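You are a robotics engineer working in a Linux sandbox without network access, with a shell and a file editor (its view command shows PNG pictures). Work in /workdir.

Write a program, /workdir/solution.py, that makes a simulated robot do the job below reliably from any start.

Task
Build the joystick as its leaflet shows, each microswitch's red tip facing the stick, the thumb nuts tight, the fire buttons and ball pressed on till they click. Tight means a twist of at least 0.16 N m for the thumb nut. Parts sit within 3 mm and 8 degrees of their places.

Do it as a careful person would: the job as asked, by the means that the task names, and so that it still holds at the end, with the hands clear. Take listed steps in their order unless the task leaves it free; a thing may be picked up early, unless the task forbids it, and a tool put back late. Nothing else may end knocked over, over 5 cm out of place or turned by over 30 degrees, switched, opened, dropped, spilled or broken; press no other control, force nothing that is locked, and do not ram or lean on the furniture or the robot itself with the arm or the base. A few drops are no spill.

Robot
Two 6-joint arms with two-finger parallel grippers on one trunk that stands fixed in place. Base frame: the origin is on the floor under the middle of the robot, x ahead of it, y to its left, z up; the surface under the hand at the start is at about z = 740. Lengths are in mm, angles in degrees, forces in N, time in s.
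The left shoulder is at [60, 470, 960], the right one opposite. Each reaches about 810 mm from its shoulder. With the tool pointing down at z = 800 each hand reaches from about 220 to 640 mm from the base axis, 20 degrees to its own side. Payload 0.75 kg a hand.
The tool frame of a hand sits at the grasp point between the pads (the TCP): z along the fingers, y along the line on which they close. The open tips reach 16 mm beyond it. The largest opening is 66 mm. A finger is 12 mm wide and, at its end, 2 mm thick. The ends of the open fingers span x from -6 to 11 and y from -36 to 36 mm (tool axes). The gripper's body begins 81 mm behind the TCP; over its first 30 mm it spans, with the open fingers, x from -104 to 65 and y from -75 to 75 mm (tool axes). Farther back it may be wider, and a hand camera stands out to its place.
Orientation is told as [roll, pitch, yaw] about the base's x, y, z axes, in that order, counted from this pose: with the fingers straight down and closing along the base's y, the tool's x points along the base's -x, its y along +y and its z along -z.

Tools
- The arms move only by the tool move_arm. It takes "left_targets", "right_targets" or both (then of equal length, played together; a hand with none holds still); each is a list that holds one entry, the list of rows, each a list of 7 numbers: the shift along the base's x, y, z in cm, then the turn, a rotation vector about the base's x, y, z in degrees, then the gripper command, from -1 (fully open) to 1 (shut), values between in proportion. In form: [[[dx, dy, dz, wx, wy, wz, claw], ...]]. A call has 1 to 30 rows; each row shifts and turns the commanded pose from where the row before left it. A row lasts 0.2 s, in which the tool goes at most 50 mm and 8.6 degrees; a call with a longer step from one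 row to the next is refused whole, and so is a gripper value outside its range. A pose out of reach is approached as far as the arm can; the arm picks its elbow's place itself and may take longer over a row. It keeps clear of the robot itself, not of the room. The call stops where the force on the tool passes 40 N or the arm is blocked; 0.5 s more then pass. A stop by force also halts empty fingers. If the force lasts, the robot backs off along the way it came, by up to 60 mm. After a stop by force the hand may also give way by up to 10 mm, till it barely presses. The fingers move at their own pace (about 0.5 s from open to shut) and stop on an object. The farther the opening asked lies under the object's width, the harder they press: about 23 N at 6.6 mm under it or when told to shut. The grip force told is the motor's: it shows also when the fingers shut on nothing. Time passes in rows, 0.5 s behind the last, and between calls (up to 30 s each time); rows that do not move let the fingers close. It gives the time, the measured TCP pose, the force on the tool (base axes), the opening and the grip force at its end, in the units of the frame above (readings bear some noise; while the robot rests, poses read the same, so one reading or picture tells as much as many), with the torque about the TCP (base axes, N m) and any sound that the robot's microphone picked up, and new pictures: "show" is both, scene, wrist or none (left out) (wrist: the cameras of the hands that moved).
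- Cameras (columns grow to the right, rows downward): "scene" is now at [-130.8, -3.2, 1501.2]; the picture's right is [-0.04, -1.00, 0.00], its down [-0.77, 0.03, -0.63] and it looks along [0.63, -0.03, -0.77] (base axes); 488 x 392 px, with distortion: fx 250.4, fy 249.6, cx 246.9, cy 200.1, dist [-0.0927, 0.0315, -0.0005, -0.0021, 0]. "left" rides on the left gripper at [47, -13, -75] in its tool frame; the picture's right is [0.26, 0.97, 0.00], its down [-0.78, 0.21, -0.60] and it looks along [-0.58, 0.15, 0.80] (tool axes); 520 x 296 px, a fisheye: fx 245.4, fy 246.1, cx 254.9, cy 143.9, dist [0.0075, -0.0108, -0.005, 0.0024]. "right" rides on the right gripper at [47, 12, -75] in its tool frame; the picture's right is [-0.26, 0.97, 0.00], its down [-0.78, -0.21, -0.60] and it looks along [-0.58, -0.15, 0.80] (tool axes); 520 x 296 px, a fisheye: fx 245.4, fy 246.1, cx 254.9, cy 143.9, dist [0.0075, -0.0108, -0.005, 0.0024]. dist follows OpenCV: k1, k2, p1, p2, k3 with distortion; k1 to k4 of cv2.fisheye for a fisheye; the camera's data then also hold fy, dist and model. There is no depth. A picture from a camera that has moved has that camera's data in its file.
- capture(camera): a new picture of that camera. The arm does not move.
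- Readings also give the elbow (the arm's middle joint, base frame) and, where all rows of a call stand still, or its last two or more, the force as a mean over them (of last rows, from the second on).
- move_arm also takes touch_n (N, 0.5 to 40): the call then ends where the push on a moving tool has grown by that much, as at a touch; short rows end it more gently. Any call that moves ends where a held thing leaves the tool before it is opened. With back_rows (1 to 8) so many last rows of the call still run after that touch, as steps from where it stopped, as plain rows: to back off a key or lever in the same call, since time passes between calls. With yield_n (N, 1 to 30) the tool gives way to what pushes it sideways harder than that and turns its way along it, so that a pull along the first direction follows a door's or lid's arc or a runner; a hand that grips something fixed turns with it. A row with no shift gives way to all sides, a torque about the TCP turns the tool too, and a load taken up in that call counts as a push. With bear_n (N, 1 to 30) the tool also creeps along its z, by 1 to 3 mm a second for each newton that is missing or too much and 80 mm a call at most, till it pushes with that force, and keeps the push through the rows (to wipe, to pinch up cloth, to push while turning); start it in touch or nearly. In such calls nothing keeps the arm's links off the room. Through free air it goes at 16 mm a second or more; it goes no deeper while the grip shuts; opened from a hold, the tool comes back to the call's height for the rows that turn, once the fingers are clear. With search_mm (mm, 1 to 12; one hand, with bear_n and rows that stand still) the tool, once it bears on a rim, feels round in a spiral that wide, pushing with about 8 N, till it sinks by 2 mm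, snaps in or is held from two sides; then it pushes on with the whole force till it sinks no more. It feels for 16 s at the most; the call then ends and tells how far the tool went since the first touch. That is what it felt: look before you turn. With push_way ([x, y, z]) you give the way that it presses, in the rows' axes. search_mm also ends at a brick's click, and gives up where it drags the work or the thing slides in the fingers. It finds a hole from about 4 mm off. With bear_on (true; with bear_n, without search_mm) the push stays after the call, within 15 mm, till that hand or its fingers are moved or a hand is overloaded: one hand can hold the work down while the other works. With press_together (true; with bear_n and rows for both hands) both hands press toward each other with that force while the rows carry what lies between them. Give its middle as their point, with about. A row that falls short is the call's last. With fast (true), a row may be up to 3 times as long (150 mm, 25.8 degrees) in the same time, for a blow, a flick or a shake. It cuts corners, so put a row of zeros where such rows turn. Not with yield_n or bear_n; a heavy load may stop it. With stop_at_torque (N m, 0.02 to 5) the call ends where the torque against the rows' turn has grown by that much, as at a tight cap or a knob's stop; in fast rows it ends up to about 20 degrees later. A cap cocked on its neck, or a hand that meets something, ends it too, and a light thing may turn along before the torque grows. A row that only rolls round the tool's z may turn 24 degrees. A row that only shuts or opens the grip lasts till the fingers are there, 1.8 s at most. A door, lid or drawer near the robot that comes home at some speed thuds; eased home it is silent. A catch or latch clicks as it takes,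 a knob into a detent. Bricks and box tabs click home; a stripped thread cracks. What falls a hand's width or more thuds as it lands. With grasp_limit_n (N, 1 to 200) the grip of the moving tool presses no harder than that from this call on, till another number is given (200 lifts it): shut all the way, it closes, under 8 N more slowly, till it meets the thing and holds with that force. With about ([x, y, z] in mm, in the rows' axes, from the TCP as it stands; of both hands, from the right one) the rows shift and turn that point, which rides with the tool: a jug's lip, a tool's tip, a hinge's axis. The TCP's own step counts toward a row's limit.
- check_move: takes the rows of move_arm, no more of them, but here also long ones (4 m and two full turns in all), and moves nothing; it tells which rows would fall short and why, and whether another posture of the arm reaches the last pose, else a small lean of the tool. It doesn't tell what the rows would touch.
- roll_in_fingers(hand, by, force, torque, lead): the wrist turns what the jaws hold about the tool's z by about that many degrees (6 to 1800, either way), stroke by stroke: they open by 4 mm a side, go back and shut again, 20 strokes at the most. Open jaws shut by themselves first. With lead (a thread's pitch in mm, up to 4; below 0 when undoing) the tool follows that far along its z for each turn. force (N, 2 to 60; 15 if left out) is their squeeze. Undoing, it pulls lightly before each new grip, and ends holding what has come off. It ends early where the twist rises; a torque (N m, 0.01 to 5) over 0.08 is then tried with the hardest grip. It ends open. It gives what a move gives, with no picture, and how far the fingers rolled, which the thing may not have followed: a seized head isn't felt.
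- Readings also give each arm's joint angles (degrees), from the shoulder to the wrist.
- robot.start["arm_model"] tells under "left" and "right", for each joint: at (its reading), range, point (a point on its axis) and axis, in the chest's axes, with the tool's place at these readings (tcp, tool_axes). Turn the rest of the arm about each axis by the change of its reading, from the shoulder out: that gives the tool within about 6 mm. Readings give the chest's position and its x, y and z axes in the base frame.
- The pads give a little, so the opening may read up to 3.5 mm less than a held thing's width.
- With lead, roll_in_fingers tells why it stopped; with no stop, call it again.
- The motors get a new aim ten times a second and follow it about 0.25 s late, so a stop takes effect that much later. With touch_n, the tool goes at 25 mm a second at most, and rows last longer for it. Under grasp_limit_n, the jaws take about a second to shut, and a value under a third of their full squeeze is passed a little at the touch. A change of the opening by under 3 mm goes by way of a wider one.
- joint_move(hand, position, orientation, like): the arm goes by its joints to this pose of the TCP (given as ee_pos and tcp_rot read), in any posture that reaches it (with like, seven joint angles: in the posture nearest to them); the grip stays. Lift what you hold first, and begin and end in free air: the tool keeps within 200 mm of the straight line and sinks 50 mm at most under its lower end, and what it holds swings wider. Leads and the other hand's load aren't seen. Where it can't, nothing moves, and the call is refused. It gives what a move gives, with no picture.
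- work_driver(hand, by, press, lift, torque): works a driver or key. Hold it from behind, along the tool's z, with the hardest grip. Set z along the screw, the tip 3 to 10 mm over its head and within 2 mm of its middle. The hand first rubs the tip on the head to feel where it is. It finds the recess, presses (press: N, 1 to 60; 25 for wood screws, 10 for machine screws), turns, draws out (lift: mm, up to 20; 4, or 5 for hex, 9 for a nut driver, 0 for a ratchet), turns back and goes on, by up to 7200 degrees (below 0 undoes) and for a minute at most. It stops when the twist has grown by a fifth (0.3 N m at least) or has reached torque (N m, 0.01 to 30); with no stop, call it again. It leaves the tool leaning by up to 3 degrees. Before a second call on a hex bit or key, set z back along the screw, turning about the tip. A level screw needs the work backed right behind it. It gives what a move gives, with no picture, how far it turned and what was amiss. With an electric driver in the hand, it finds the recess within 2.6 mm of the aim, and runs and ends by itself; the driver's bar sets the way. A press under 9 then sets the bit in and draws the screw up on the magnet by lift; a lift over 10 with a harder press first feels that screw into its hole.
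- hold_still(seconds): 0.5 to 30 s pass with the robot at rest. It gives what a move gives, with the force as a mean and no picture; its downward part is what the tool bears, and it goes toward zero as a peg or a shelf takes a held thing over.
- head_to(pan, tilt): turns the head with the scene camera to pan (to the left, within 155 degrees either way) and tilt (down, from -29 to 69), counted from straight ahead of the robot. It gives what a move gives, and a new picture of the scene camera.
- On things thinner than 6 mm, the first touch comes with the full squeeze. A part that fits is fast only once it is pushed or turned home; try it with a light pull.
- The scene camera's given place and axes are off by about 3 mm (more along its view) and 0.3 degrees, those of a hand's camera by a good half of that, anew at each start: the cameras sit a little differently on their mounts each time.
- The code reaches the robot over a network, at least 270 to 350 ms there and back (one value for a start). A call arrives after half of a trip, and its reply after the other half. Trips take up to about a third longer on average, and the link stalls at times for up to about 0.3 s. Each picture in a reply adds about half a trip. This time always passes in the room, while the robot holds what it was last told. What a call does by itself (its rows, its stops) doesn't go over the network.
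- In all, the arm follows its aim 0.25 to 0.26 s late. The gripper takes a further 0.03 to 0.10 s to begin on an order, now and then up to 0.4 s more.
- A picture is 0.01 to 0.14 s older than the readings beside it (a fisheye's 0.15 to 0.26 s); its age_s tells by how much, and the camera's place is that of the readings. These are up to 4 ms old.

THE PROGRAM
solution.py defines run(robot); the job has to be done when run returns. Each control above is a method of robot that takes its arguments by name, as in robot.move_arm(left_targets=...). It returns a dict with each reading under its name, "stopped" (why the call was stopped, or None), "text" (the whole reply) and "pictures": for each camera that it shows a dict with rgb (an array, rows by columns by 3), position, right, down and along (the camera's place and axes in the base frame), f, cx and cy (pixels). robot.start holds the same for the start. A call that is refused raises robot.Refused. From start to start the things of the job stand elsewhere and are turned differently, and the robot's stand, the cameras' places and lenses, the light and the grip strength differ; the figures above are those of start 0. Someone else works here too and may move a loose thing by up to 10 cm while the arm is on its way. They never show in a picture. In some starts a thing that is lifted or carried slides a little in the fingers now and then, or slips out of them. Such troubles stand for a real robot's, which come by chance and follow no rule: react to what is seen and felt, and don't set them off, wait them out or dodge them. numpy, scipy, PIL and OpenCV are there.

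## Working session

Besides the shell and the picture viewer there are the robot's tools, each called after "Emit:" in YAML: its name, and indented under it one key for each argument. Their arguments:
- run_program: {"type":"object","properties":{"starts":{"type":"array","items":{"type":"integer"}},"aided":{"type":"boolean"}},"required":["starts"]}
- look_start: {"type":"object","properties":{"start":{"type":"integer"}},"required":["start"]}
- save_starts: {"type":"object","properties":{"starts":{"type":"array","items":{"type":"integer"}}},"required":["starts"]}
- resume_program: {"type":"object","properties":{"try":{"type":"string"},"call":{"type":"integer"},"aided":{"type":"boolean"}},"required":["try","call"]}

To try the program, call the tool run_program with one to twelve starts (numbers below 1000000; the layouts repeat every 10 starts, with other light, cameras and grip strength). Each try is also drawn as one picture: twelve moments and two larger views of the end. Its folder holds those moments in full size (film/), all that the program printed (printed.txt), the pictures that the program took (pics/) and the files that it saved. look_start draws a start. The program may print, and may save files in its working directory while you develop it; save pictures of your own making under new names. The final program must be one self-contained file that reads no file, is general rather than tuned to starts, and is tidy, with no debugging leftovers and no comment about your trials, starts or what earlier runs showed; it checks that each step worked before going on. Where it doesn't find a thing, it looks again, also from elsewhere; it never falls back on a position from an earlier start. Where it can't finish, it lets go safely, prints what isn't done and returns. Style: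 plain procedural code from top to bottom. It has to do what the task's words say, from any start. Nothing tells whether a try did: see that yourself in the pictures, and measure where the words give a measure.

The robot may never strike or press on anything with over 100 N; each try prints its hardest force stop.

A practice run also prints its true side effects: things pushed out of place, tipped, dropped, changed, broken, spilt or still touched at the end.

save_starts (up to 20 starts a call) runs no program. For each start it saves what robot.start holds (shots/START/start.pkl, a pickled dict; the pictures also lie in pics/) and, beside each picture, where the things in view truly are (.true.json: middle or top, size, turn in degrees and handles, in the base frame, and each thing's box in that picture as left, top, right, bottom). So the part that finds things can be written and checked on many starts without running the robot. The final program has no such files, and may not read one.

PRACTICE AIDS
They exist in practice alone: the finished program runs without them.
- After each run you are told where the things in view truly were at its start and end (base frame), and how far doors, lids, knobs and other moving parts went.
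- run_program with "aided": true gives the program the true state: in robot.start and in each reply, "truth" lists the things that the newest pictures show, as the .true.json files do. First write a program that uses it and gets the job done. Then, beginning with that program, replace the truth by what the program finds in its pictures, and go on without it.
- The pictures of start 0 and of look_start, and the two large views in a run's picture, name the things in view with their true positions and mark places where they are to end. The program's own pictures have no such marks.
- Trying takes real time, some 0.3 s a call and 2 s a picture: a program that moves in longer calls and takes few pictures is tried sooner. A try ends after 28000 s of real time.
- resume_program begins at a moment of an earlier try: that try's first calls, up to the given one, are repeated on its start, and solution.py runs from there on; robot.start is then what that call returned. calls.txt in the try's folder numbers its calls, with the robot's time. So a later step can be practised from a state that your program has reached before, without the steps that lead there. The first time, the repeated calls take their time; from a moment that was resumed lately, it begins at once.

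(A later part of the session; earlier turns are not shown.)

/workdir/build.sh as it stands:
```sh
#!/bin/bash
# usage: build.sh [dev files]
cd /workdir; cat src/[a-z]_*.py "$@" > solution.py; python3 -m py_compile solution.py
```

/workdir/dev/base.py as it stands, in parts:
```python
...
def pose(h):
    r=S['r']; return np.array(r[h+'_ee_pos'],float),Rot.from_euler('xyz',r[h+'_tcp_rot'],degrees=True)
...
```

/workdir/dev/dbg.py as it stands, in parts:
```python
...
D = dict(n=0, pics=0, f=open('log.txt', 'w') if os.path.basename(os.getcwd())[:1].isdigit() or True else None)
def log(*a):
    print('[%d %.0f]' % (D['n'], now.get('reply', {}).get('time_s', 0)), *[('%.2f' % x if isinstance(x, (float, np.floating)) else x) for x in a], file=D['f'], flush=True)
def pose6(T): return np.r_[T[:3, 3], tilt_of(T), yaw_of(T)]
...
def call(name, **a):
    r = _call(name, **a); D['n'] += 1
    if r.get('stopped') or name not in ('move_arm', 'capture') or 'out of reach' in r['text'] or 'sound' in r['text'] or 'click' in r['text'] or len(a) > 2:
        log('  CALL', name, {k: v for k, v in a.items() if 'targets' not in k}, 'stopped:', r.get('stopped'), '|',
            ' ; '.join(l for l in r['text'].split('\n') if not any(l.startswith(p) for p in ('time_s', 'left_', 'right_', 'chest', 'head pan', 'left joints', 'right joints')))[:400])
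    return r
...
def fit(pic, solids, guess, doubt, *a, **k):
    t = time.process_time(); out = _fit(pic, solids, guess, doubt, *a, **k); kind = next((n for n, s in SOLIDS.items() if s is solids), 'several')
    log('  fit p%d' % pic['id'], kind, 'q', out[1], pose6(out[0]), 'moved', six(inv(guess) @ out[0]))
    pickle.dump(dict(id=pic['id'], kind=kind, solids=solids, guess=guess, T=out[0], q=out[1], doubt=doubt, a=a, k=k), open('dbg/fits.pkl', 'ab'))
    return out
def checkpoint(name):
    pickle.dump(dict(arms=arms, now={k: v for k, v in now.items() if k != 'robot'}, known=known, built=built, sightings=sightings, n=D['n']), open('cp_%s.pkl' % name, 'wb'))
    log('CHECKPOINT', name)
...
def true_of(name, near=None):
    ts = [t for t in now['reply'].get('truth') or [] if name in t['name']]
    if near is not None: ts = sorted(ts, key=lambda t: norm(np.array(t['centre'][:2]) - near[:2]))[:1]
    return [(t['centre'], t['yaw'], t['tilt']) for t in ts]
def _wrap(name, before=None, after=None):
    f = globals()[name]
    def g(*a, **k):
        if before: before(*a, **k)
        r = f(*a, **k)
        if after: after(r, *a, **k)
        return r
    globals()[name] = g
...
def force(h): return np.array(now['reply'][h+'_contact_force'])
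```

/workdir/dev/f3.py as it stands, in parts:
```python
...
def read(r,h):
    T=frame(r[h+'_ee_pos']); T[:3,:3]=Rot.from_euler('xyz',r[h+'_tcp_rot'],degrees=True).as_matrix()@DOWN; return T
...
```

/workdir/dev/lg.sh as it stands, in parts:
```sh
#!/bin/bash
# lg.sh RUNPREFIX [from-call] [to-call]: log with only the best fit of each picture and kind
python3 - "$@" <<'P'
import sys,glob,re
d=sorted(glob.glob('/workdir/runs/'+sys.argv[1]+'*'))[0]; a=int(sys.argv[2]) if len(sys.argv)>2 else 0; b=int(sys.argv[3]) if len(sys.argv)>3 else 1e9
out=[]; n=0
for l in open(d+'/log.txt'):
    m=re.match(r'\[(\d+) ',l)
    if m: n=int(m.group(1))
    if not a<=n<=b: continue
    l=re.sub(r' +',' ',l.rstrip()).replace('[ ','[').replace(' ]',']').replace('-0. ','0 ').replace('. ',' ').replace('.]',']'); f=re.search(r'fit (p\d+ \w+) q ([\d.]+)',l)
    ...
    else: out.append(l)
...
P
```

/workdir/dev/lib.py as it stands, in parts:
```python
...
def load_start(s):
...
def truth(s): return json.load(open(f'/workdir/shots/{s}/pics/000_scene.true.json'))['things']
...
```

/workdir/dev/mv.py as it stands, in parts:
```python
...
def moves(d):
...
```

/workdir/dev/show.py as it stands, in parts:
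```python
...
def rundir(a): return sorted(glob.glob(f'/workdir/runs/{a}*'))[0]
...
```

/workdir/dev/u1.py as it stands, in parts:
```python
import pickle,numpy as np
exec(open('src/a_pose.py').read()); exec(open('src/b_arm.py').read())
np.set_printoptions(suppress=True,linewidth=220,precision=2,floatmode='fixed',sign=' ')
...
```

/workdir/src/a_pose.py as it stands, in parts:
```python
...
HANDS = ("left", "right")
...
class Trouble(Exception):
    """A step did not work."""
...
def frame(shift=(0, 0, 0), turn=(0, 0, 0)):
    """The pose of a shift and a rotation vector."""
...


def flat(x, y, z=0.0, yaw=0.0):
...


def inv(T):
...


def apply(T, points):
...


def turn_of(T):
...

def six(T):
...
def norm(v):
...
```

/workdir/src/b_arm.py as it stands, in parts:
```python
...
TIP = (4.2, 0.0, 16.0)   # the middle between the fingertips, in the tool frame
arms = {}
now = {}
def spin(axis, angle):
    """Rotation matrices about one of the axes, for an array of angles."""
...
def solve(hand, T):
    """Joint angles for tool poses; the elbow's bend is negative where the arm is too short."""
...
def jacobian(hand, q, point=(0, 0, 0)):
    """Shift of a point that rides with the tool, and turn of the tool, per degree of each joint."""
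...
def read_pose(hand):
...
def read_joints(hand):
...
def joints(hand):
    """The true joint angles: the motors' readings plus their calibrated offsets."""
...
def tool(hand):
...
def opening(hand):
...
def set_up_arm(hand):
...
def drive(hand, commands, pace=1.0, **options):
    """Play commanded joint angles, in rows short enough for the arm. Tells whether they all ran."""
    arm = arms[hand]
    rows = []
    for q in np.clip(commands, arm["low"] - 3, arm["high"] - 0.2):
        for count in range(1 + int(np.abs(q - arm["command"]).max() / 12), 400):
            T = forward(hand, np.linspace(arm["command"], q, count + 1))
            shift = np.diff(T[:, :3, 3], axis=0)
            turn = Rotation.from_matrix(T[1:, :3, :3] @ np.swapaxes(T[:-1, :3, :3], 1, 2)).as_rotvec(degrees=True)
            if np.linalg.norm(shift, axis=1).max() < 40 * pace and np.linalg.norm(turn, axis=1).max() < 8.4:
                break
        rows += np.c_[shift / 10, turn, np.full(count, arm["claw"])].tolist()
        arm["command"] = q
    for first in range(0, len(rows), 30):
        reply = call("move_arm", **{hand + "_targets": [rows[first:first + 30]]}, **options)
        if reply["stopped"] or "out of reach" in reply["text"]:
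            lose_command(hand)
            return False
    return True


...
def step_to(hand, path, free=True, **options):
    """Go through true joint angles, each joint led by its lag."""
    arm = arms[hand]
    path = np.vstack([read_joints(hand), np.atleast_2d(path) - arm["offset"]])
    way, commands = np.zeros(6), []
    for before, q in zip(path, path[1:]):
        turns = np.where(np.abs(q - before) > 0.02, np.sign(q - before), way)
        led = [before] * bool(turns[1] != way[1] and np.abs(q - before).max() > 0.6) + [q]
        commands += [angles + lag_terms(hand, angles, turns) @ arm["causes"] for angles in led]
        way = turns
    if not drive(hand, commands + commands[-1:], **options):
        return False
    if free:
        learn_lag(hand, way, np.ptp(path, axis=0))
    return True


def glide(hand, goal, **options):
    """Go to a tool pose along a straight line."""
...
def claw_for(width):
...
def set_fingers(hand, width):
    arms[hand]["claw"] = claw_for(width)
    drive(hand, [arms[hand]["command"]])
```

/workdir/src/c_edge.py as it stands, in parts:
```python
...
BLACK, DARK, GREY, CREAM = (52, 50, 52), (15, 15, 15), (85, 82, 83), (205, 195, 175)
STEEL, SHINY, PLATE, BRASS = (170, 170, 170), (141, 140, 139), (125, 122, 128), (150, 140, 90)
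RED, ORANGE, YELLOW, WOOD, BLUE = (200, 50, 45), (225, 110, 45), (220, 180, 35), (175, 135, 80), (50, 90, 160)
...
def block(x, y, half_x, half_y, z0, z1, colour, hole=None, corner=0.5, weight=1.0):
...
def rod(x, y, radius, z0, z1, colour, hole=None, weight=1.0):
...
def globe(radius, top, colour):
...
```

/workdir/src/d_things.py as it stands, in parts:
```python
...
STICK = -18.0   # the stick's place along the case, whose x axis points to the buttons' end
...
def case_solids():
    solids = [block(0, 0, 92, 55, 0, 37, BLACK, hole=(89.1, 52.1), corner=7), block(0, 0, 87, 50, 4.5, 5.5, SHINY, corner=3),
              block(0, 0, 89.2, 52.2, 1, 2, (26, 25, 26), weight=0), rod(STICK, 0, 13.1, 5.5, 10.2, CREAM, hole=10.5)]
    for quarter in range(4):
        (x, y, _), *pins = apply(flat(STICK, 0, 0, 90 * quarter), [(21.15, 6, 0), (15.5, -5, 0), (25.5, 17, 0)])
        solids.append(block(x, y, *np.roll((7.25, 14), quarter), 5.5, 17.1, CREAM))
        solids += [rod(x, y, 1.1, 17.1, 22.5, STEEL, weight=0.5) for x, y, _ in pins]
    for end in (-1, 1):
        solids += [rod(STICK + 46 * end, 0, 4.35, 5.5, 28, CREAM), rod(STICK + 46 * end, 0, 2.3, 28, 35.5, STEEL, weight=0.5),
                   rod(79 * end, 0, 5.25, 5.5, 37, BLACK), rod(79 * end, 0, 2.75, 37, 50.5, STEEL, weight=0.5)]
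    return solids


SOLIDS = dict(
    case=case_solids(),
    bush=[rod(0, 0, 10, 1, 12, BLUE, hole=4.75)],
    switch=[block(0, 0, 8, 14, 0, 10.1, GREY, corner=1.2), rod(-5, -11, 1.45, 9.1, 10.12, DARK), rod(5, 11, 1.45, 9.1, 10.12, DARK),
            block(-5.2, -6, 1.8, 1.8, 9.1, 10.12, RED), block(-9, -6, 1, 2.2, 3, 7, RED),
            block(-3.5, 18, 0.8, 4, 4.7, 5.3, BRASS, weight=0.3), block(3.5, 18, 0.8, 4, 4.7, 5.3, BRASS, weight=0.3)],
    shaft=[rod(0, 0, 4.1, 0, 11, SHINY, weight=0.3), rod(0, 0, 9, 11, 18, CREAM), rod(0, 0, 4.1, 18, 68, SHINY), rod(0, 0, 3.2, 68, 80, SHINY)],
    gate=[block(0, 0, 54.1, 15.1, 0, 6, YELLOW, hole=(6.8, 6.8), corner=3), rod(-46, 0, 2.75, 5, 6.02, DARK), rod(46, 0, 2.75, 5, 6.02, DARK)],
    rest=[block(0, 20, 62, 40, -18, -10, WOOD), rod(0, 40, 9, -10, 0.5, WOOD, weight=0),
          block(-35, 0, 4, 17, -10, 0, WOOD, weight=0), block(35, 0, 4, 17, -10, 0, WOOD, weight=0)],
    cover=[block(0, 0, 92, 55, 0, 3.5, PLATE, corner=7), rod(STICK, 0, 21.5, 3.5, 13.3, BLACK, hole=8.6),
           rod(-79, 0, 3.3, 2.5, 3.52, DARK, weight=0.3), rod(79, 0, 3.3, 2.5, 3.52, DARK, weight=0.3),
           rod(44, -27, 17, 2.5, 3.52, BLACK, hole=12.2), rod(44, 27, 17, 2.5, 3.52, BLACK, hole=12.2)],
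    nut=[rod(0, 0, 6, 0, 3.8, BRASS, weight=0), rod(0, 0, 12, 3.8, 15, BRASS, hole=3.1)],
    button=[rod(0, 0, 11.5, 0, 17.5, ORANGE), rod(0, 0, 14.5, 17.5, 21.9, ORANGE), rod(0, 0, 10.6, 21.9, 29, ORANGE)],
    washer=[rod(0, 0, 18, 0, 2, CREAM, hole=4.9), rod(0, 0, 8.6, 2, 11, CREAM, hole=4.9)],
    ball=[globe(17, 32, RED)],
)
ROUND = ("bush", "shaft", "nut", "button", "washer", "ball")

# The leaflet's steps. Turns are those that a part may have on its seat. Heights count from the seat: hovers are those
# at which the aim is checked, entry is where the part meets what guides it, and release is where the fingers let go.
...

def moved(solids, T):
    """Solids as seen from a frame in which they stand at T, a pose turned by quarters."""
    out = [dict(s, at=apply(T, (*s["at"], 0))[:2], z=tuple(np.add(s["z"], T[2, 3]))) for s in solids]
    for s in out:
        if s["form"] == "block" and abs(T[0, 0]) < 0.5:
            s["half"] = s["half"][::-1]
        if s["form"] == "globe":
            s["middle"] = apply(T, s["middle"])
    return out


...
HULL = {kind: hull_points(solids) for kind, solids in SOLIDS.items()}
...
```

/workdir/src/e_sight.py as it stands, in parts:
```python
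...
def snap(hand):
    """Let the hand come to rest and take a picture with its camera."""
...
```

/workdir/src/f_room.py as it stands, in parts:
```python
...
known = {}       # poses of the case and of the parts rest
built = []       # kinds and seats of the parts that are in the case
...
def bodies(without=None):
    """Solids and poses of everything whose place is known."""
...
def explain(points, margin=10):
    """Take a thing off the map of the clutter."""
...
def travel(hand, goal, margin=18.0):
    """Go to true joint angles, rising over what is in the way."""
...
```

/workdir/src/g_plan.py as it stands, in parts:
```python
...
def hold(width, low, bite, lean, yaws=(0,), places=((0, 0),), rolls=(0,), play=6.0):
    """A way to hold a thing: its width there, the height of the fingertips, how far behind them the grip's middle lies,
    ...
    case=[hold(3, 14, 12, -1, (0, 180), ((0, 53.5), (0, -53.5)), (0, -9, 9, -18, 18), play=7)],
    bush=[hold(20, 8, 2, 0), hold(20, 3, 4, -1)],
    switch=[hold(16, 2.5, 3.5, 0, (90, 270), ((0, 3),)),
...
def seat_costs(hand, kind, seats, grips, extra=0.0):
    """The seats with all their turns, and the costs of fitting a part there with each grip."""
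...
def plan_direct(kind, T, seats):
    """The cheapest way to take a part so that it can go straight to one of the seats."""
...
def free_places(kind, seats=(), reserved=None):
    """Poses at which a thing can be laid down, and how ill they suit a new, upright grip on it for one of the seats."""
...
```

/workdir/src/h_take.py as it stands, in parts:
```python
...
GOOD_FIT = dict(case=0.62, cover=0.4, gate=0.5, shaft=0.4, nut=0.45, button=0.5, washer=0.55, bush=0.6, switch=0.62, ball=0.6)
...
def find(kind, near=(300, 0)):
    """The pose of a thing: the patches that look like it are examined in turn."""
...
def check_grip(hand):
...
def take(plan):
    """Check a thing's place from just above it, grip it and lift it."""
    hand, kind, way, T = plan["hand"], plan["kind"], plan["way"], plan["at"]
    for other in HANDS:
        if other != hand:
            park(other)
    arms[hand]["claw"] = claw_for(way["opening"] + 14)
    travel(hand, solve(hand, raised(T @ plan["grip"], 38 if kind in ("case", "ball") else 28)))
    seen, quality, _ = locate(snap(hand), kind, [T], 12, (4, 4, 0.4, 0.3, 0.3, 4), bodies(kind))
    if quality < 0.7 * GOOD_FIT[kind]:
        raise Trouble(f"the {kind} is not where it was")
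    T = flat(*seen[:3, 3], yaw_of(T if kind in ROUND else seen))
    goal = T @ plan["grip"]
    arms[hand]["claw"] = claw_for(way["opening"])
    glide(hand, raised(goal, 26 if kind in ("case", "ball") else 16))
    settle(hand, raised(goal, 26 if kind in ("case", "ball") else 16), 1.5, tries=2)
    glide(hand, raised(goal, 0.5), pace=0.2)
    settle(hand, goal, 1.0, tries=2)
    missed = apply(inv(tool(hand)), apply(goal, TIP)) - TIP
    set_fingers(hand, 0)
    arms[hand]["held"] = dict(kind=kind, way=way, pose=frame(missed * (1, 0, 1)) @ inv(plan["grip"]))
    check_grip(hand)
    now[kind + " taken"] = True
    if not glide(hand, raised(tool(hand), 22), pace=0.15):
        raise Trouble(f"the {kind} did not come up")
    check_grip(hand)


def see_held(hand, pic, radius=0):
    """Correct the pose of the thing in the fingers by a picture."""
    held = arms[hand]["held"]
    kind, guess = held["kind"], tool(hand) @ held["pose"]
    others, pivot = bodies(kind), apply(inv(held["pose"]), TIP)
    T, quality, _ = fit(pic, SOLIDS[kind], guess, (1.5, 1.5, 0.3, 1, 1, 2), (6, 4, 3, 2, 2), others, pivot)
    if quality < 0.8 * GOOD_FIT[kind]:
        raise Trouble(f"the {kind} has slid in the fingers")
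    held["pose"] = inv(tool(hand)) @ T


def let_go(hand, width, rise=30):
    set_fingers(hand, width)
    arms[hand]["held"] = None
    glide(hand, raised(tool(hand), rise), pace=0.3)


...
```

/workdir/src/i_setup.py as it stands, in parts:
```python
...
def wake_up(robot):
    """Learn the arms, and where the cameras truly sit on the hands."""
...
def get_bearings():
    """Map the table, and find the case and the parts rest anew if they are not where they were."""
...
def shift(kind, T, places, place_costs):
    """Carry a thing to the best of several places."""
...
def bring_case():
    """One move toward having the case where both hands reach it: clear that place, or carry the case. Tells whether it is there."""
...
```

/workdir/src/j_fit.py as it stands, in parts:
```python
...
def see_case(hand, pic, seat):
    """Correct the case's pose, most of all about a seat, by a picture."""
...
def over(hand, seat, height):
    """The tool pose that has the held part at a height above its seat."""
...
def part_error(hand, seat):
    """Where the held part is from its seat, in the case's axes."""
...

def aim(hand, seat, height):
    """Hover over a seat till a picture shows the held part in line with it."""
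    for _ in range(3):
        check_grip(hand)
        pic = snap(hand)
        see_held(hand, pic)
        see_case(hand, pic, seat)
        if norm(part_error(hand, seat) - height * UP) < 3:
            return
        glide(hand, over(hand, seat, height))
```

```bash
cd /workdir; python3 - <<'E'
s=open('src/d_things.py').read()
s=s.replace('rod(0, 0, 10, 1, 12, BLUE, hole=4.75)','rod(0, 0, 9.7, 1.1, 11.6, BLUE, hole=4.55)')
s=s.replace('rod(STICK, 0, 13.1, 5.5, 10.2, CREAM, hole=10.5)','rod(STICK, 0, 13.25, 5.5, 10.2, CREAM, hole=10.6)')
s=s.replace('rod(79 * end, 0, 5.25, 5.5, 37, BLACK), rod(79 * end, 0, 2.75, 37, 50.5, STEEL, weight=0.5)','rod(79 * end, 0, 5.1, 5.5, 37.2, BLACK), rod(79 * end, 0, 2.5, 37.2, 49.5, STEEL, weight=0.5)')
s=s.replace('rod(STICK + 46 * end, 0, 2.3, 28, 35.5','rod(STICK + 46 * end, 0, 2.1, 28, 35.8')
s=s.replace('block(0, 0, 8, 14, 0, 10.1, GREY, corner=1.2)','block(0, 0, 8, 13.9, 0, 10.05, GREY, corner=1.2)')
s=s.replace('hole=(6.8, 6.8)','hole=(6.6, 6.6)').replace('globe(17, 32, RED)','globe(16.9, 32, RED)')
s=s.replace('rod(0, 0, 12, 3.8, 15, BRASS, hole=3.1)','rod(0, 0, 12.2, 3.8, 15, BRASS, hole=2.7)')
s=s.replace('rod(0, 0, 11.5, 0, 17.5, ORANGE), rod(0, 0, 14.5, 17.5, 21.9, ORANGE), rod(0, 0, 10.6, 21.9, 29, ORANGE)','rod(0, 0, 11.2, 0, 17.5, ORANGE), rod(0, 0, 14.45, 17.5, 21.7, ORANGE), rod(0, 0, 10.75, 21.7, 29.1, ORANGE)')
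s=s.replace('rod(0, 0, 8.6, 2, 11, CREAM, hole=4.9)','rod(0, 0, 8.9, 2, 11, CREAM, hole=4.9)')
s=s.replace('rod(STICK, 0, 21.5, 3.5, 13.3, BLACK, hole=8.6)','rod(STICK, 0, 21.8, 3.5, 13.5, BLACK, hole=8.9)')
a=s.index("# The leaflet's steps."); b=s.index('def moved')
s=s[:a]+'''# The leaflet's steps. Turns are those that a part may have on its seat. Heights count from the seat: the part comes
# in at clear, meets what guides it at entry, and is let go at release.
ANY_TURN = range(0, 360, 15)
STEPS = dict(
    bush=dict(seats=[flat(STICK, 0, 5.5, 38)], turns=range(0, 360, 90), clear=22, entry=4.7, release=1.5),
    switch=dict(seats=[flat(STICK, 0, 0, 90 * k) @ flat(20.5, 6, 17.1) for k in range(4)], turns=(0,), clear=20, entry=5.2, release=0),
    shaft=dict(seats=[flat(STICK, 0, 6)], turns=ANY_TURN, clear=30, entry=11.5, release=0),
    gate=dict(seats=[flat(STICK, 0, 28)], turns=(0, 180), clear=66, entry=7.8, release=1.5),
    cover=dict(seats=[flat(0, 0, 37)], turns=(0,), clear=57, entry=13.5, release=0),
    nut=dict(seats=[flat(-79, 0, 40.5), flat(79, 0, 40.5)], turns=ANY_TURN, clear=22, entry=10, release=0),
    button=dict(seats=[flat(44, -27, 23), flat(44, 27, 23)], turns=ANY_TURN, clear=30, entry=17.5, release=0),
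    washer=dict(seats=[flat(STICK, 0, 50.5)], turns=ANY_TURN, clear=47, entry=35, release=0),
    ball=dict(seats=[flat(STICK, 0, 73.5)], turns=ANY_TURN, clear=24, entry=12, release=0),
)


'''+s[b:]
open('src/d_things.py','w').write(s)

s=open('src/g_plan.py').read()
s=s.replace('bush=[hold(20, 8, 2, 0)','bush=[hold(19.5, 7.5, 2, 0)')
open('src/g_plan.py','w').write(s)

s=open('src/b_arm.py').read()
s=s.replace('''        for count in range(1 + int(np.abs(q - arm["command"]).max() / 12), 400):
''','''        longest = [12, 12, np.clip((min(q[2], arm["command"][2]) - 25) / 4, 1.5, 12), 12, 12, 12]
        for count in range(1 + int(np.abs((q - arm["command"]) / longest).max()), 400):
''')
s=s.replace('''    arms[hand]["claw"] = claw_for(width)
    drive(hand, [arms[hand]["command"]])''','''    """Open or shut the fingers, with the arm at ease."""
    step_to(hand, joints(hand), free=False) if arms[hand]["held"] else None
    arms[hand]["claw"] = claw_for(width)
    drive(hand, [arms[hand]["command"]])''')
s=s.replace('''    step_to(hand, joints(hand), free=False) if arms[hand]["held"] else None
''','''    if arms[hand]["held"]:
        step_to(hand, joints(hand), free=False)
''')
s=s.replace('''    for before, q in zip(path, path[1:]):
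        turns = np.where(np.abs(q - before) > 0.02, np.sign(q - before), way)
        led = [before] * bool(turns[1] != way[1] and np.abs(q - before).max() > 0.6) + [q]
''','''    for before, q in zip(path, path[1:]):
        turns = np.where(np.abs(q - before) > 0.02, np.sign(q - before), way)
        led = [before] * bool(turns[1] != way[1] and np.abs(q - before).max() > 0.6)
        led += list(np.linspace(before, q, 2 + int(abs(q[2] - before[2]) / 15))[1:])
''')
open('src/b_arm.py','w').write(s)

s=open('src/h_take.py').read()
a=s.index("def see_held"); b=s.index('def let_go')
s=s[:a]+'''def see_held(hand, pic):
    """Correct the pose of the thing in the fingers by a picture. Unless it has plainly slid, it is near where it was gripped."""
    held = arms[hand]["held"]
    kind, others, pivot = held["kind"], bodies(held["kind"]), apply(inv(held["gripped"]), TIP)
    T, quality, _ = fit(pic, SOLIDS[kind], tool(hand) @ held["gripped"], (1.5, 1.5, 0.4, 0.7, 0.7, 1.5), (6, 4, 3, 2, 2), others, pivot)
    slid, better, _ = fit(pic, SOLIDS[kind], tool(hand) @ held["pose"], (3, 3, 2, 6, 6, 3), (10, 6, 4, 3, 2, 2), others, pivot)
    if max(quality, better) < 0.8 * GOOD_FIT[kind]:
        raise Trouble(f"the {kind} has slid in the fingers")
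    if better > quality + 0.12:
        T, held["gripped"] = slid, inv(tool(hand)) @ slid
    held["pose"] = inv(tool(hand)) @ T


'''+s[b:]
s=s.replace('''    arms[hand]["held"] = dict(kind=kind, way=way, pose=frame(missed * (1, 0, 1)) @ inv(plan["grip"]))
''','''    pose = frame(missed * (1, 0, 1)) @ inv(plan["grip"])
    arms[hand]["held"] = dict(kind=kind, way=way, pose=pose, gripped=pose)
''')
open('src/h_take.py','w').write(s)

s=open('src/j_fit.py').read()
a=s.index("def aim(")
s=s[:a]+'''def look_down(hand, seat):
    check_grip(hand)
    pic = snap(hand)
    see_held(hand, pic)
    see_case(hand, pic, seat)


def swung(hand, q, drop):
    """Joint angles after the shoulder alone has lowered the tool. While the other joints rest, they cannot jerk it aside."""
    return q - np.eye(6)[1] * drop / jacobian(hand, q, TIP)[2, 1]


def line_up(hand, goal):
    """Turn the wrist's joints till a swing of the shoulder would bring the held part to where it is in the goal pose."""
    held = arms[hand]["held"]
    point, size = held["pose"][:3, 3], np.abs(HULL[held["kind"]][:, :2]).max()
    for _ in range(8):
        T, q = tool(hand), joints(hand)
        error = np.r_[apply(goal, point) - apply(T, point), turn_of(goal @ inv(T))[2]]
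        change = np.linalg.solve(jacobian(hand, q, point)[np.ix_([0, 1, 2, 5], [1, 3, 4, 5])], error)[1:]
        change *= np.abs(change) > [0.08, 0.07, np.inf if held["kind"] in ROUND else 0.1 + 8 / size]
        if not change.any():
            return
        step_to(hand, q + np.r_[0, 0, 0, change])


def height_of(hand, seat):
    return part_error(hand, seat)[2]


def sink(hand, seat, floor):
    """Lower the held part to a height over its seat, gently at first and faster while it follows. Tells how high it stays."""
    stride, stalls = 3.5, 0
    while stalls < 2 and height_of(hand, seat) > floor + 0.7:
        height = height_of(hand, seat)
        glide(hand, over(hand, seat, max(height - stride, floor - 2)), pace=0.15, free=False)
        stride, stalls = (min(2 * stride, 12), 0) if height - height_of(hand, seat) > 1.2 else (4.5, stalls + 1)
    return height_of(hand, seat)


SPOTS = [(0, 0)] + [radius * spin(2, angle)[:2, 0] for radius, angles in ((0.4, (0, 180)), (0.8, (90, 270, 30, 210, 150, 330)),
                                                                          (1.4, (0, 180, 60, 240, 120, 300))) for angle in angles]


def enter(hand, seat, entry, depth):
    """Try spots about the seat's middle till the held part goes in by some depth."""
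    for spot in SPOTS:
        step_to(hand, swung(hand, solve(hand, flat(*spot) @ over(hand, seat, entry)), -5.5), pace=0.2)
        look_down(hand, seat)
        if norm(part_error(hand, seat)[:2] - spot) > 5 or not 2 < height_of(hand, seat) - entry < 10:
            step_to(hand, swung(hand, solve(hand, flat(*spot) @ over(hand, seat, entry)), -5.5), pace=0.2)
        line_up(hand, flat(*spot) @ over(hand, seat, entry))
        for push in (2.5, 3.5):
            if height_of(hand, seat) > entry - 1.5:
                step_to(hand, swung(hand, joints(hand), height_of(hand, seat) - entry + push), pace=0.1, free=False)
        if height_of(hand, seat) < entry - 1.2 and sink(hand, seat, entry - depth - 1) < entry - depth:
            return
    raise Trouble(f"the {arms[hand]['held']['kind']} does not go in")
'''
open('src/j_fit.py','w').write(s)
E
cat > dev/x1.py <<'E'
def fetch(kind, seats):
    near = (300, 0)
    for _ in range(4):
        get_bearings()
        T = find(kind, near); explain(apply(T, HULL[kind]))
        plan = plan_direct(kind, T, seats)
        if plan['cost'] < 7: take(plan); return plan['hand']
        near = shift(kind, T, *free_places(kind, seats))['to'][:2, 3]
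    raise Trouble('no plan')
def bring(kind, seats):
    hand = fetch(kind, seats); step = STEPS[kind]; held = arms[hand]['held']
    turned, costs = seat_costs(hand, kind, seats, inv(held['pose'])[None]); seat = turned[costs.argmin()]; log('SEAT', pose6(seat), costs.min())
    travel(hand, solve(hand, over(hand, seat, step['clear']))); look_down(hand, seat)
    now['hand'], now['seat'], now['i'] = hand, seat, costs.argmin() // len(step['turns'])
    checkpoint('hover_%s%d' % (kind, sum(k == kind for k, _ in built)))
    return hand, seat
def _tool_axes(hand, e): return (inv(tool(hand))[:3, :3] @ known['case'][:3, :3] @ (e*(1, 1, 0)))[:2]
_wrap('line_up', lambda h, g: D.update(n0=D['n']), lambda r, h, g: log('  lined', part_error(h, now['seat']), D['n']-D['n0']))
_step_to = step_to
def step_to(hand, path, free=True, **k):
    q = read_joints(hand); r = _step_to(hand, path, free, **k)
    if not free and 'seat' in now and arms[hand]['held']: e = part_error(hand, now['seat']); log('   at', e, 'tool', _tool_axes(hand, e), 'F', force(hand).round(), 'dq', np.array2string(read_joints(hand)-q, precision=2))
    return r
def result(hand, kind, seat):
    pic = snap(hand); see_case(hand, pic, seat)
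    T, q, _ = fit(pic, SOLIDS[kind], known['case'] @ seat, (2, 2, 3, 5, 5, 5), (6, 4, 3, 2, 2), bodies()); log('RESULT', kind, q, six(inv(known['case'] @ seat) @ T))
def plain(kind, seats):
    hand, seat = bring(kind, seats); step = STEPS[kind]
    enter(hand, seat, step['entry'], 2.3); log('IN'); sink(hand, seat, step['release']); del now['seat']
    let_go(hand, opening(hand) + 3.2, 30); set_fingers(hand, 60); result(hand, kind, seat)
    built.append((kind, seats.pop(now['i']))); checkpoint('%s%d' % (kind, sum(k == kind for k, _ in built)))
def setup(robot):
    wake_up(robot)
    for i in range(5):
        if bring_case(): break
    log('case', pose6(known['case']), true_of('case')); checkpoint('ready')
E
cat > dev/r5.py <<'E'
def run(robot):
    try:
        setup(robot)
        for kind in ('bush', 'switch', 'shaft'):
            seats = list(STEPS[kind]['seats'])
            while seats: plain(kind, seats)
    except Exception as e: log(traceback.format_exc())
E
./build.sh dev/dbg.py dev/x1.py dev/r5.py
```

```text
(no output)
```

Emit:
run_program:
  starts: [3,6]
  aided: true

```text
start 3: the program ran to its end; ended at 203 s after 71 calls; force stops 0; side effects: none; picture: runs/016_start3/film.png
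truly, at the start (base frame, mm): joystick case middle [364.0, -24.0, 765.0], turned 123.0 degrees; centring bush middle [587.0, 78.0, 746.0], turned 170.0 degrees; microswitch middle [702.0, 300.0, 745.0], turned 24.0 degrees; microswitch middle [377.0, 155.0, 745.0], turned 82.0 degrees; microswitch middle [401.0, 231.0, 745.0], turned -179.0 degrees; microswitch middle [475.0, 304.0, 745.0], turned 56.0 degrees; stick shaft middle [536.0, 191.0, 788.0], turned -65.0 degrees; gate plate middle [500.0, 174.0, 761.0], turned -65.0 degrees; joystick cover middle [653.0, -160.0, 747.0], turned -88.0 degrees; dust washer middle [519.0, 36.0, 745.0], turned 33.0 degrees; thumb nut middle [578.0, -335.0, 747.0], turned 5.0 degrees; fire button middle [447.0, -415.0, 754.0], turned -102.0 degrees; thumb nut middle [666.0, -326.0, 747.0], turned 146.0 degrees; fire button middle [516.0, -48.0, 754.0], turned 130.0 degrees; ball top middle [362.0, -205.0, 756.0], turned -72.0 degrees; parts rest middle [516.0, 181.0, 749.0], turned -65.0 degrees
truly, at the end (base frame, mm): joystick case middle [284.0, -27.0, 765.0], turned -89.0 degrees; centring bush middle [587.0, 8.0, 746.0], turned 104.0 degrees; microswitch middle [702.0, 300.0, 745.0], turned 24.0 degrees; microswitch middle [377.0, 155.0, 745.0], turned 82.0 degrees; microswitch middle [401.0, 231.0, 745.0], turned -179.0 degrees; microswitch middle [475.0, 304.0, 745.0], turned 56.0 degrees; stick shaft middle [536.0, 191.0, 788.0], turned -65.0 degrees; gate plate middle [500.0, 174.0, 761.0], turned -65.0 degrees; joystick cover middle [653.0, -160.0, 747.0], turned -88.0 degrees; dust washer middle [519.0, 36.0, 745.0], turned 33.0 degrees; thumb nut middle [578.0, -335.0, 747.0], turned 5.0 degrees; fire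 button middle [447.0, -415.0, 754.0], turned -102.0 degrees; thumb nut middle [666.0, -326.0, 747.0], turned 146.0 degrees; fire button middle [516.0, -48.0, 754.0], turned 130.0 degrees; ball top middle [362.0, -205.0, 756.0], turned -72.0 degrees; parts rest middle [516.0, 181.0, 749.0], turned -65.0 degrees

start 6: the program ran to its end; ended at 113 s after 38 calls; force stops 1, the hardest at 40 N; side effects: js case is still touched; picture: runs/016_start6/film.png
truly, at the start (base frame, mm): joystick case middle [608.0, -92.0, 765.0], turned 28.0 degrees; centring bush middle [438.0, -89.0, 746.0], turned 87.0 degrees; microswitch middle [561.0, 100.0, 745.0], turned -73.0 degrees; microswitch middle [428.0, 270.0, 745.0], turned -77.0 degrees; microswitch middle [512.0, 156.0, 745.0], turned -124.0 degrees; microswitch middle [367.0, -30.0, 745.0], turned 55.0 degrees; stick shaft middle [667.0, 123.0, 788.0], turned -93.0 degrees; gate plate middle [627.0, 125.0, 761.0], turned -93.0 degrees; joystick cover middle [620.0, -360.0, 747.0], turned 106.0 degrees; dust washer middle [406.0, -277.0, 745.0], turned -160.0 degrees; thumb nut middle [499.0, -315.0, 747.0], turned -80.0 degrees; fire button middle [404.0, -147.0, 754.0], turned 120.0 degrees; thumb nut middle [314.0, -347.0, 747.0], turned -160.0 degrees; fire button middle [495.0, -446.0, 754.0], turned 13.0 degrees; ball top middle [454.0, 34.0, 756.0], turned 158.0 degrees; parts rest middle [645.0, 124.0, 749.0], turned -93.0 degrees
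truly, at the end (base frame, mm): joystick case middle [601.0, -102.0, 770.0], turned 32.0 degrees; centring bush middle [438.0, -89.0, 746.0], turned 87.0 degrees; microswitch middle [561.0, 100.0, 745.0], turned -73.0 degrees; microswitch middle [428.0, 270.0, 745.0], turned -77.0 degrees; microswitch middle [512.0, 156.0, 745.0], turned -124.0 degrees; microswitch middle [367.0, -30.0, 745.0], turned 55.0 degrees; stick shaft middle [667.0, 123.0, 788.0], turned -93.0 degrees; gate plate middle [627.0, 125.0, 761.0], turned -93.0 degrees; joystick cover middle [620.0, -360.0, 747.0], turned 106.0 degrees; dust washer middle [406.0, -277.0, 745.0], turned -160.0 degrees; fire button middle [404.0, -147.0, 754.0], turned 120.0 degrees; thumb nut middle [314.0, -347.0, 747.0], turned -160.0 degrees; fire button middle [495.0, -446.0, 754.0], turned 13.0 degrees; ball top middle [454.0, 34.0, 756.0], turned 158.0 degrees; parts rest middle [645.0, 124.0, 749.0], turned -93.0 degrees; joystick leaflet middle [826.0, -70.0, 873.0], turned -90.0 degrees
```

```bash
cd /workdir; dev/lg.sh 016_start3 62 | cut -c1-180 | grep -v "^ "; tail -3 runs/016_start3/log.txt; dev/lg.sh 016_start6 36 | cut -c1-250 | head -4; cd dev; python3 - <<'E'
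from mv import *
load_start(6)
m=moves(rundir('016_start6'))[-1]; print(m['q0']); print(m['c0']); print(m['cs'].round(1)); print(m['q'])
E
tail -2 ../runs/016_start6/calls.txt | cut -c1-900
```

```text
[64 185] fit p27 bush q 0.78 [586.9 71.2 740.2 0.1 179.9] moved [0.8 -0.3 0.2 0.1 -0.1 -0.1]
[64 185] TAKE left bush cost 3.6 tilt 32 at [586.9 71.2 740 0 179.9] q [-44 -16 38 30 48 119] to [455 75 740 0 80]
[67 196] fit p28 bush q 0.76 [586.7 72.1 740.3 0 179.9] moved [-0.4 0.2 0.3 0 0 -0]
[69 199] settle [0.4 -1.3 2.3] -> [1 0.3 0.6] 1
[70 201] settle [0.3 0.1 1] -> [0.3 0.1 1] 0
[71 202] Traceback (most recent call last):
<run_path>.Trouble: the bush is not in the fingers

    raise Trouble(f"the {held['kind']} is not in the fingers")
<run_path>.Trouble: the bush is not in the fingers

[37 111] taken, width 3.20 force [20.8, 13.7, -8.2]
[37 111] LAY [275.7 -44.6 740 0 -78]
[38 113] CALL move_arm {} stopped: stopped in row 7 (right hand): the force on the tool passed its limit at 40 N (the readings are from after the stop); the commanded pose is now the measured one | stops so far: 1, the hardest at 
[38 113] Traceback (most recent call last):
[ 37.22 -18.48  38.26   6.46  40.95   1.36]
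[ 37.44 -22.2   38.43   6.69  40.91   0.88]
[[ 37.3 -22.1  37.9   6.6  40.9   1. ]
 [ 37.3 -24.7  37.7   6.3  43.8   1.5]
 [ 37.3 -27.   36.7   5.9  47.    2. ]
 [ 37.3 -28.8  34.8   5.6  50.7   2.4]
 [ 37.3 -30.1  32.    5.3  54.8   2.9]
 [ 37.4 -27.5  32.6   5.3  54.8   2.9]
 [ 68.  -27.3  33.1 -25.6 106.9 139.1]
 [ 68.  -26.   35.7 -25.  102.9 140.8]
 [ 68.  -24.3  37.4 -24.7  99.8 142.3]
 [ 68.  -22.1  38.4 -24.6  97.  143.6]
 [ 68.  -19.6  38.6 -24.5  94.5 144.8]
 [ 68.  -19.6  38.6 -24.5  94.5 144.8]]
[ 37.2  -19.05  37.68   5.9   46.01   1.34]
37 110.7 s move_arm
38 112.8 s move_arm
```

View /workdir/runs/016_start6/film.png

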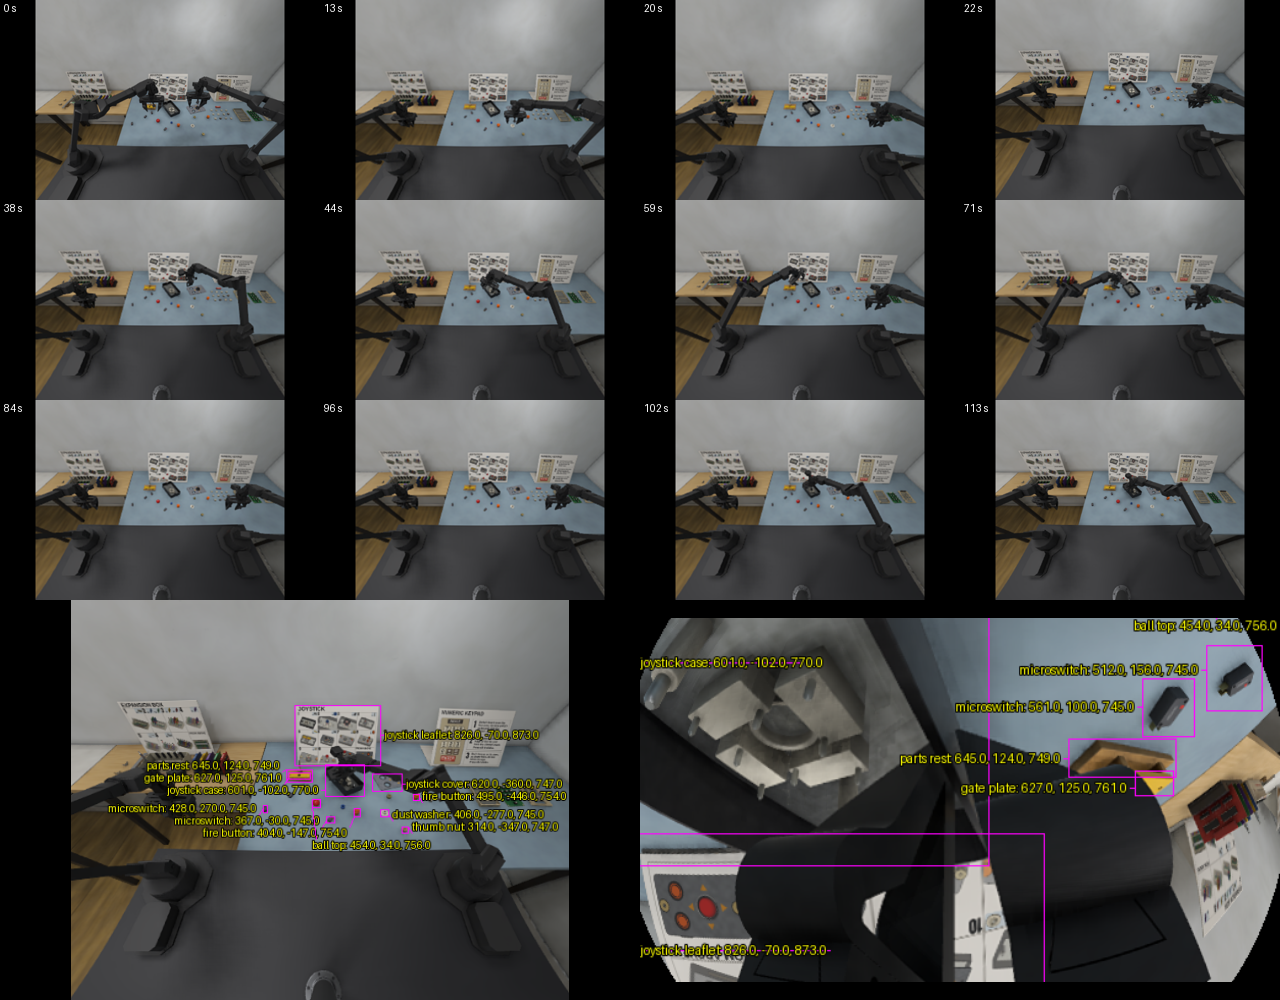

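```bash
cd /workdir; cat > dev/r6.py <<'E'
def run(robot):
    now.update({"robot": robot, "reply": robot.start})
    try:
        for hand in HANDS: set_up_arm(hand)
        h = 'right'; arms[h]['claw'] = 1.0
        arms[h]['command'] = np.array([37.44, -22.2, 38.43, 6.69, 40.91, 0.88]); np.set_printoptions(precision=2)
        for i in range(12):
            drive(h, [arms[h]['command'] + [0, -1, -.05, 0, 1, 0]]); log(arms[h]['command'] - read_joints(h), read_pose(h)[:3, 3], force(h), now['reply'][h+'_wrist_torque'])
        call('capture', camera='scene'); log(true_of('case')); snap(h)
        for i in range(6):
            drive(h, [arms[h]['command'] + [0, -1, 2, 0, -1, 0]]); log(arms[h]['command'] - read_joints(h), read_pose(h)[:3, 3], force(h), now['reply'][h+'_wrist_torque'])
    except Exception as e: log(traceback.format_exc())
E
./build.sh dev/dbg.py dev/r6.py
```

```text
(no output)
```

Emit:
resume_program:
  try: "016_start6"
  call: 37
  aided: true

```text
start 6: the program ran to its end; ended at 131 s after 20 calls; force stops 2, the hardest at 40 N; side effects: js case is still touched; picture: runs/017_start6/film.png
truly, at the start (base frame, mm): joystick case middle [608.0, -92.0, 765.0], turned 28.0 degrees; centring bush middle [438.0, -89.0, 746.0], turned 87.0 degrees; microswitch middle [561.0, 100.0, 745.0], turned -73.0 degrees; microswitch middle [428.0, 270.0, 745.0], turned -77.0 degrees; microswitch middle [512.0, 156.0, 745.0], turned -124.0 degrees; microswitch middle [367.0, -30.0, 745.0], turned 55.0 degrees; stick shaft middle [667.0, 123.0, 788.0], turned -93.0 degrees; gate plate middle [627.0, 125.0, 761.0], turned -93.0 degrees; joystick cover middle [620.0, -360.0, 747.0], turned 106.0 degrees; dust washer middle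 [406.0, -277.0, 745.0], turned -160.0 degrees; thumb nut middle [499.0, -315.0, 747.0], turned -80.0 degrees; fire button middle [404.0, -147.0, 754.0], turned 120.0 degrees; thumb nut middle [314.0, -347.0, 747.0], turned -160.0 degrees; fire button middle [495.0, -446.0, 754.0], turned 13.0 degrees; ball top middle [454.0, 34.0, 756.0], turned 158.0 degrees; parts rest middle [645.0, 124.0, 749.0], turned -93.0 degrees
truly, at the end (base frame, mm): joystick case middle [569.0, -123.0, 770.0], turned 34.0 degrees; centring bush middle [438.0, -89.0, 746.0], turned 87.0 degrees; microswitch middle [561.0, 100.0, 745.0], turned -73.0 degrees; microswitch middle [428.0, 270.0, 745.0], turned -77.0 degrees; microswitch middle [512.0, 156.0, 745.0], turned -124.0 degrees; microswitch middle [367.0, -30.0, 745.0], turned 55.0 degrees; stick shaft middle [667.0, 123.0, 788.0], turned -93.0 degrees; gate plate middle [627.0, 125.0, 761.0], turned -93.0 degrees; joystick cover middle [620.0, -360.0, 747.0], turned 106.0 degrees; dust washer middle [406.0, -277.0, 745.0], turned -160.0 degrees; thumb nut middle [499.0, -315.0, 747.0], turned -80.0 degrees; fire button middle [404.0, -147.0, 754.0], turned 120.0 degrees; thumb nut middle [314.0, -347.0, 747.0], turned -160.0 degrees; fire button middle [495.0, -446.0, 754.0], turned 13.0 degrees; ball top middle [454.0, 34.0, 756.0], turned 158.0 degrees; parts rest middle [645.0, 124.0, 749.0], turned -93.0 degrees
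```

```bash
cd /workdir; ls runs | tail -2; cat runs/017*/log.txt | cut -c1-220
```

```text
016_start6
017_start6
[1 112] [ 0.27 -4.32  0.28  0.09 -0.3  -0.47] [583.4 -53.8 785.6] [ 19.8  13.4 -12. ] [0.3, -0.27, -0.08]
[2 113] [ 0.28 -5.08  0.01  0.22 -0.05 -0.3 ] [581.4 -55.6 785.6] [ 23.7  16.3 -16. ] [0.29, -0.27, -0.04]
[3 114]   CALL move_arm {} stopped: stopped in row 1 (right hand): the force on the tool passed its limit at 40 N (the readings are from after the stop); the commanded pose is now the measured one | stops so far: 1, the 
[3 114] [0. 0. 0. 0. 0. 0.] [579.2 -55.9 784.9] [ 0.7  2.  -0.7] [-0.12, 0.25, 0.07]
[4 115] [ 0.02 -0.91 -0.27  0.07  0.58  0.36] [577.7 -57.4 783.8] [-0.1 -0.5 -4.3] [0.27, -0.34, 0.14]
[5 116] [-0.02 -1.91 -0.22  0.22  0.63  0.57] [575.5 -58.6 783. ] [ 8.2  6.9 -8.2] [0.0, -0.42, 0.16]
[6 117] [ 0.07 -2.53 -0.46 -0.04  0.56  0.63] [573.1 -60.6 784.6] [  5.1   4.  -11.1] [0.28, -0.38, 0.14]
[7 118] [ 0.1  -3.41 -0.03 -0.14  0.02  0.11] [571.2 -61.7 786.9] [  3.3   2.9 -12.8] [0.37, -0.32, 0.05]
[8 119] [ 0.11 -4.42  0.03 -0.15  0.52  0.06] [570.3 -62.3 786.8] [ 19.7  15.4 -17.7] [0.38, -0.33, 0.05]
[9 120] [ 0.1  -5.26 -0.27 -0.13  0.89  0.15] [568.  -63.8 786.2] [ 25.4  19.  -20. ] [0.42, -0.35, 0.08]
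[10 121] [ 0.09 -6.34  0.26  0.06  0.08  0.  ] [565.3 -65.7 786.5] [ 22.1  17.7 -22.2] [0.27, -0.37, 0.04]
[11 122]   CALL move_arm {} stopped: stopped in row 1 (right hand): the force on the tool passed its limit at 40 N (the readings are from after the stop); the commanded pose is now the measured one | stops so far: 2, the
[11 122] [0. 0. 0. 0. 0. 0.] [563.2 -66.3 788.1] [ 0.  -0.6 -1.6] [0.12, 0.07, 0.07]
[12 123] [-0.01 -0.98 -0.13  0.11  0.43  0.14] [561.5 -67.7 787.1] [-0.9 -0.6 -5.6] [0.41, -0.34, 0.1]
[13 123] [([586.0, -110.0, 772.0], 34.0, 7)]
[15 126] [-0.12 -1.54  0.27  0.14  0.32  0.75] [558.1 -69.1 783.2] [22.6 17.3 -4.2] [-0.41, 0.32, 0.2]
[16 127] [-0.1  -1.66  0.42  0.1   0.26  1.06] [555.6 -71.4 782.8] [22.6 17.3 -5.7] [-0.37, 0.05, 0.26]
[17 128] [-0.13 -1.63  0.37  0.19  0.16  1.23] [552.3 -74.1 782.7] [20.3 16.6 -4.8] [-0.33, -0.01, 0.29]
[18 129] [-0.11 -1.68  0.49  0.1   0.09  1.39] [549.5 -76.5 782.8] [21.1 16.  -5.9] [-0.36, 0.08, 0.31]
[19 130] [-0.12 -1.5   0.18 -0.01  0.45  1.28] [546.3 -78.9 783.3] [21.2 17.5 -5.6] [-0.48, 0.18, 0.32]
[20 131] [-0.09 -1.59  0.23  0.02  0.58  1.38] [543.6 -81.7 782.8] [19.3 14.9 -6.1] [-0.24, 0.05, 0.32]
```

```bash
cd /workdir; dev/lg.sh 016_start3 25 42 | cut -c1-200; cd dev; python3 - <<'E'
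from lib import *
load_start(0)
for s in range(10):
    t={x['name']:x for x in truth(s)}
    out=[]
    for n in ('joystick case','joystick cover'):
        c=np.array(t[n]['centre'][:2]); out.append((c,t[n]['yaw'],[round(norm(c-arms[h]['shoulder'][:2])) for h in HANDS]))
    print(s,*out)
from mv import *
for m in moves(rundir('016_start3')):
    if m['held']=='case': print(m['n'],m['c1'],m['q'],m['f'])
print(arms['left']['lengths'])
E
```

```text
[25 68] fit p14 case q 0.74 [362.7 -29.2 739.6 0.2 123.1] moved [-0.4 -0.7 -0.4 0.1 0.1 -0.2]
[25 68] offset left [0.1 0 0.2 -2 -1.5 4.7] [362.6 -28.9 739.7 0.1 123.1]
[28 79] fit p15 gate q 0.82 [500.7 168.5 757.7 0.2 114.7] moved [0 -2.7 -0.3 0 -0.2 4.1]
[28 79] fit p15 several q 0.73 [499.3 167.8 756.7 1.3 -65.4] moved [0 -1.6 -1 -1.3 -0.5 -0.1]
[28 79] TAKE right case cost 0.3 tilt 0 at [362.6 -28.9 740 0 123.1] q [58 -38 74 0 54 114] to [280 -33 740 0 -90]
[31 89] fit p16 case q 0.85 [361.7 -29.2 740.6 0.3 123.2] moved [0.2 0.9 0.6 0 -0.3 0.1]
[32 91] settle [0.1 -0.4 0.5] -> [0.1 -0.4 0.5] 0
[33 93] settle [-0.1 -0.7 0.3] -> [-0.1 -0.7 0.3] 0
[35 97] taken, width 2.70 force [-0.5, 2.7, -14.4]
[35 97] LAY [280 -33 740 0 -90]
0 (array([365., 152.]), -120.0, [441, 693]) (array([ 618., -105.]), -92.0, [801, 667])
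1 (array([567., -64.]), -91.0, [736, 650]) (array([ 627., -324.]), 83.0, [976, 585])
2 (array([560.,  75.]), 23.0, [637, 740]) (array([ 627., -195.]), -87.0, [874, 630])
3 (array([364., -24.]), 123.0, [580, 540]) (array([ 653., -160.]), -88.0, [865, 669])
4 (array([549., -72.]), -112.0, [730, 630]) (array([ 607., -359.]), 79.0, [993, 558])
5 (array([475., 161.]), 92.0, [517, 755]) (array([ 599., -120.]), -86.0, [799, 643])
6 (array([608., -92.]), 28.0, [785, 666]) (array([ 620., -360.]), 106.0, [1001, 571])
7 (array([577., 145.]), 173.0, [611, 803]) (array([ 622., -100.]), -88.0, [800, 673])
8 (array([430., 142.]), 15.0, [494, 715]) (array([ 593., -184.]), -92.0, [844, 605])
9 (array([582.,  62.]), 179.0, [663, 745]) (array([ 604., -254.]), -95.0, [906, 585])
35 [ 58.42 -42.5   71.79  -0.6   55.6  114.95] [ 58.54 -38.8   72.67  -0.9   55.7  114.94] [-0.5, 2.7, -14.4]
37 [ 59.31 -33.72  60.84  -0.59  60.24 -31.42] [ 59.12 -33.17  61.54  -0.74  59.46 -31.8 ] [1.7, 4.9, -1.1]
38 [ 59.33 -32.08  59.63  -0.8   59.21 -31.06] [ 59.07 -31.36  60.48  -0.9   59.11 -31.66] [-10.1, -16.7, -0.6]
39 [ 59.   -33.59  59.64  -0.85  59.67 -31.39] [ 59.07 -31.29  60.31  -0.89  59.2  -31.97] [3.7, 7.7, -6.7]
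40 [ 59.   -33.59  59.64  -0.85  59.67 -31.39] [ 59.06 -31.37  60.43  -0.93  59.02 -31.76] [3.7, 7.9, -3.5]
[305.83 300.07 199.71]
```

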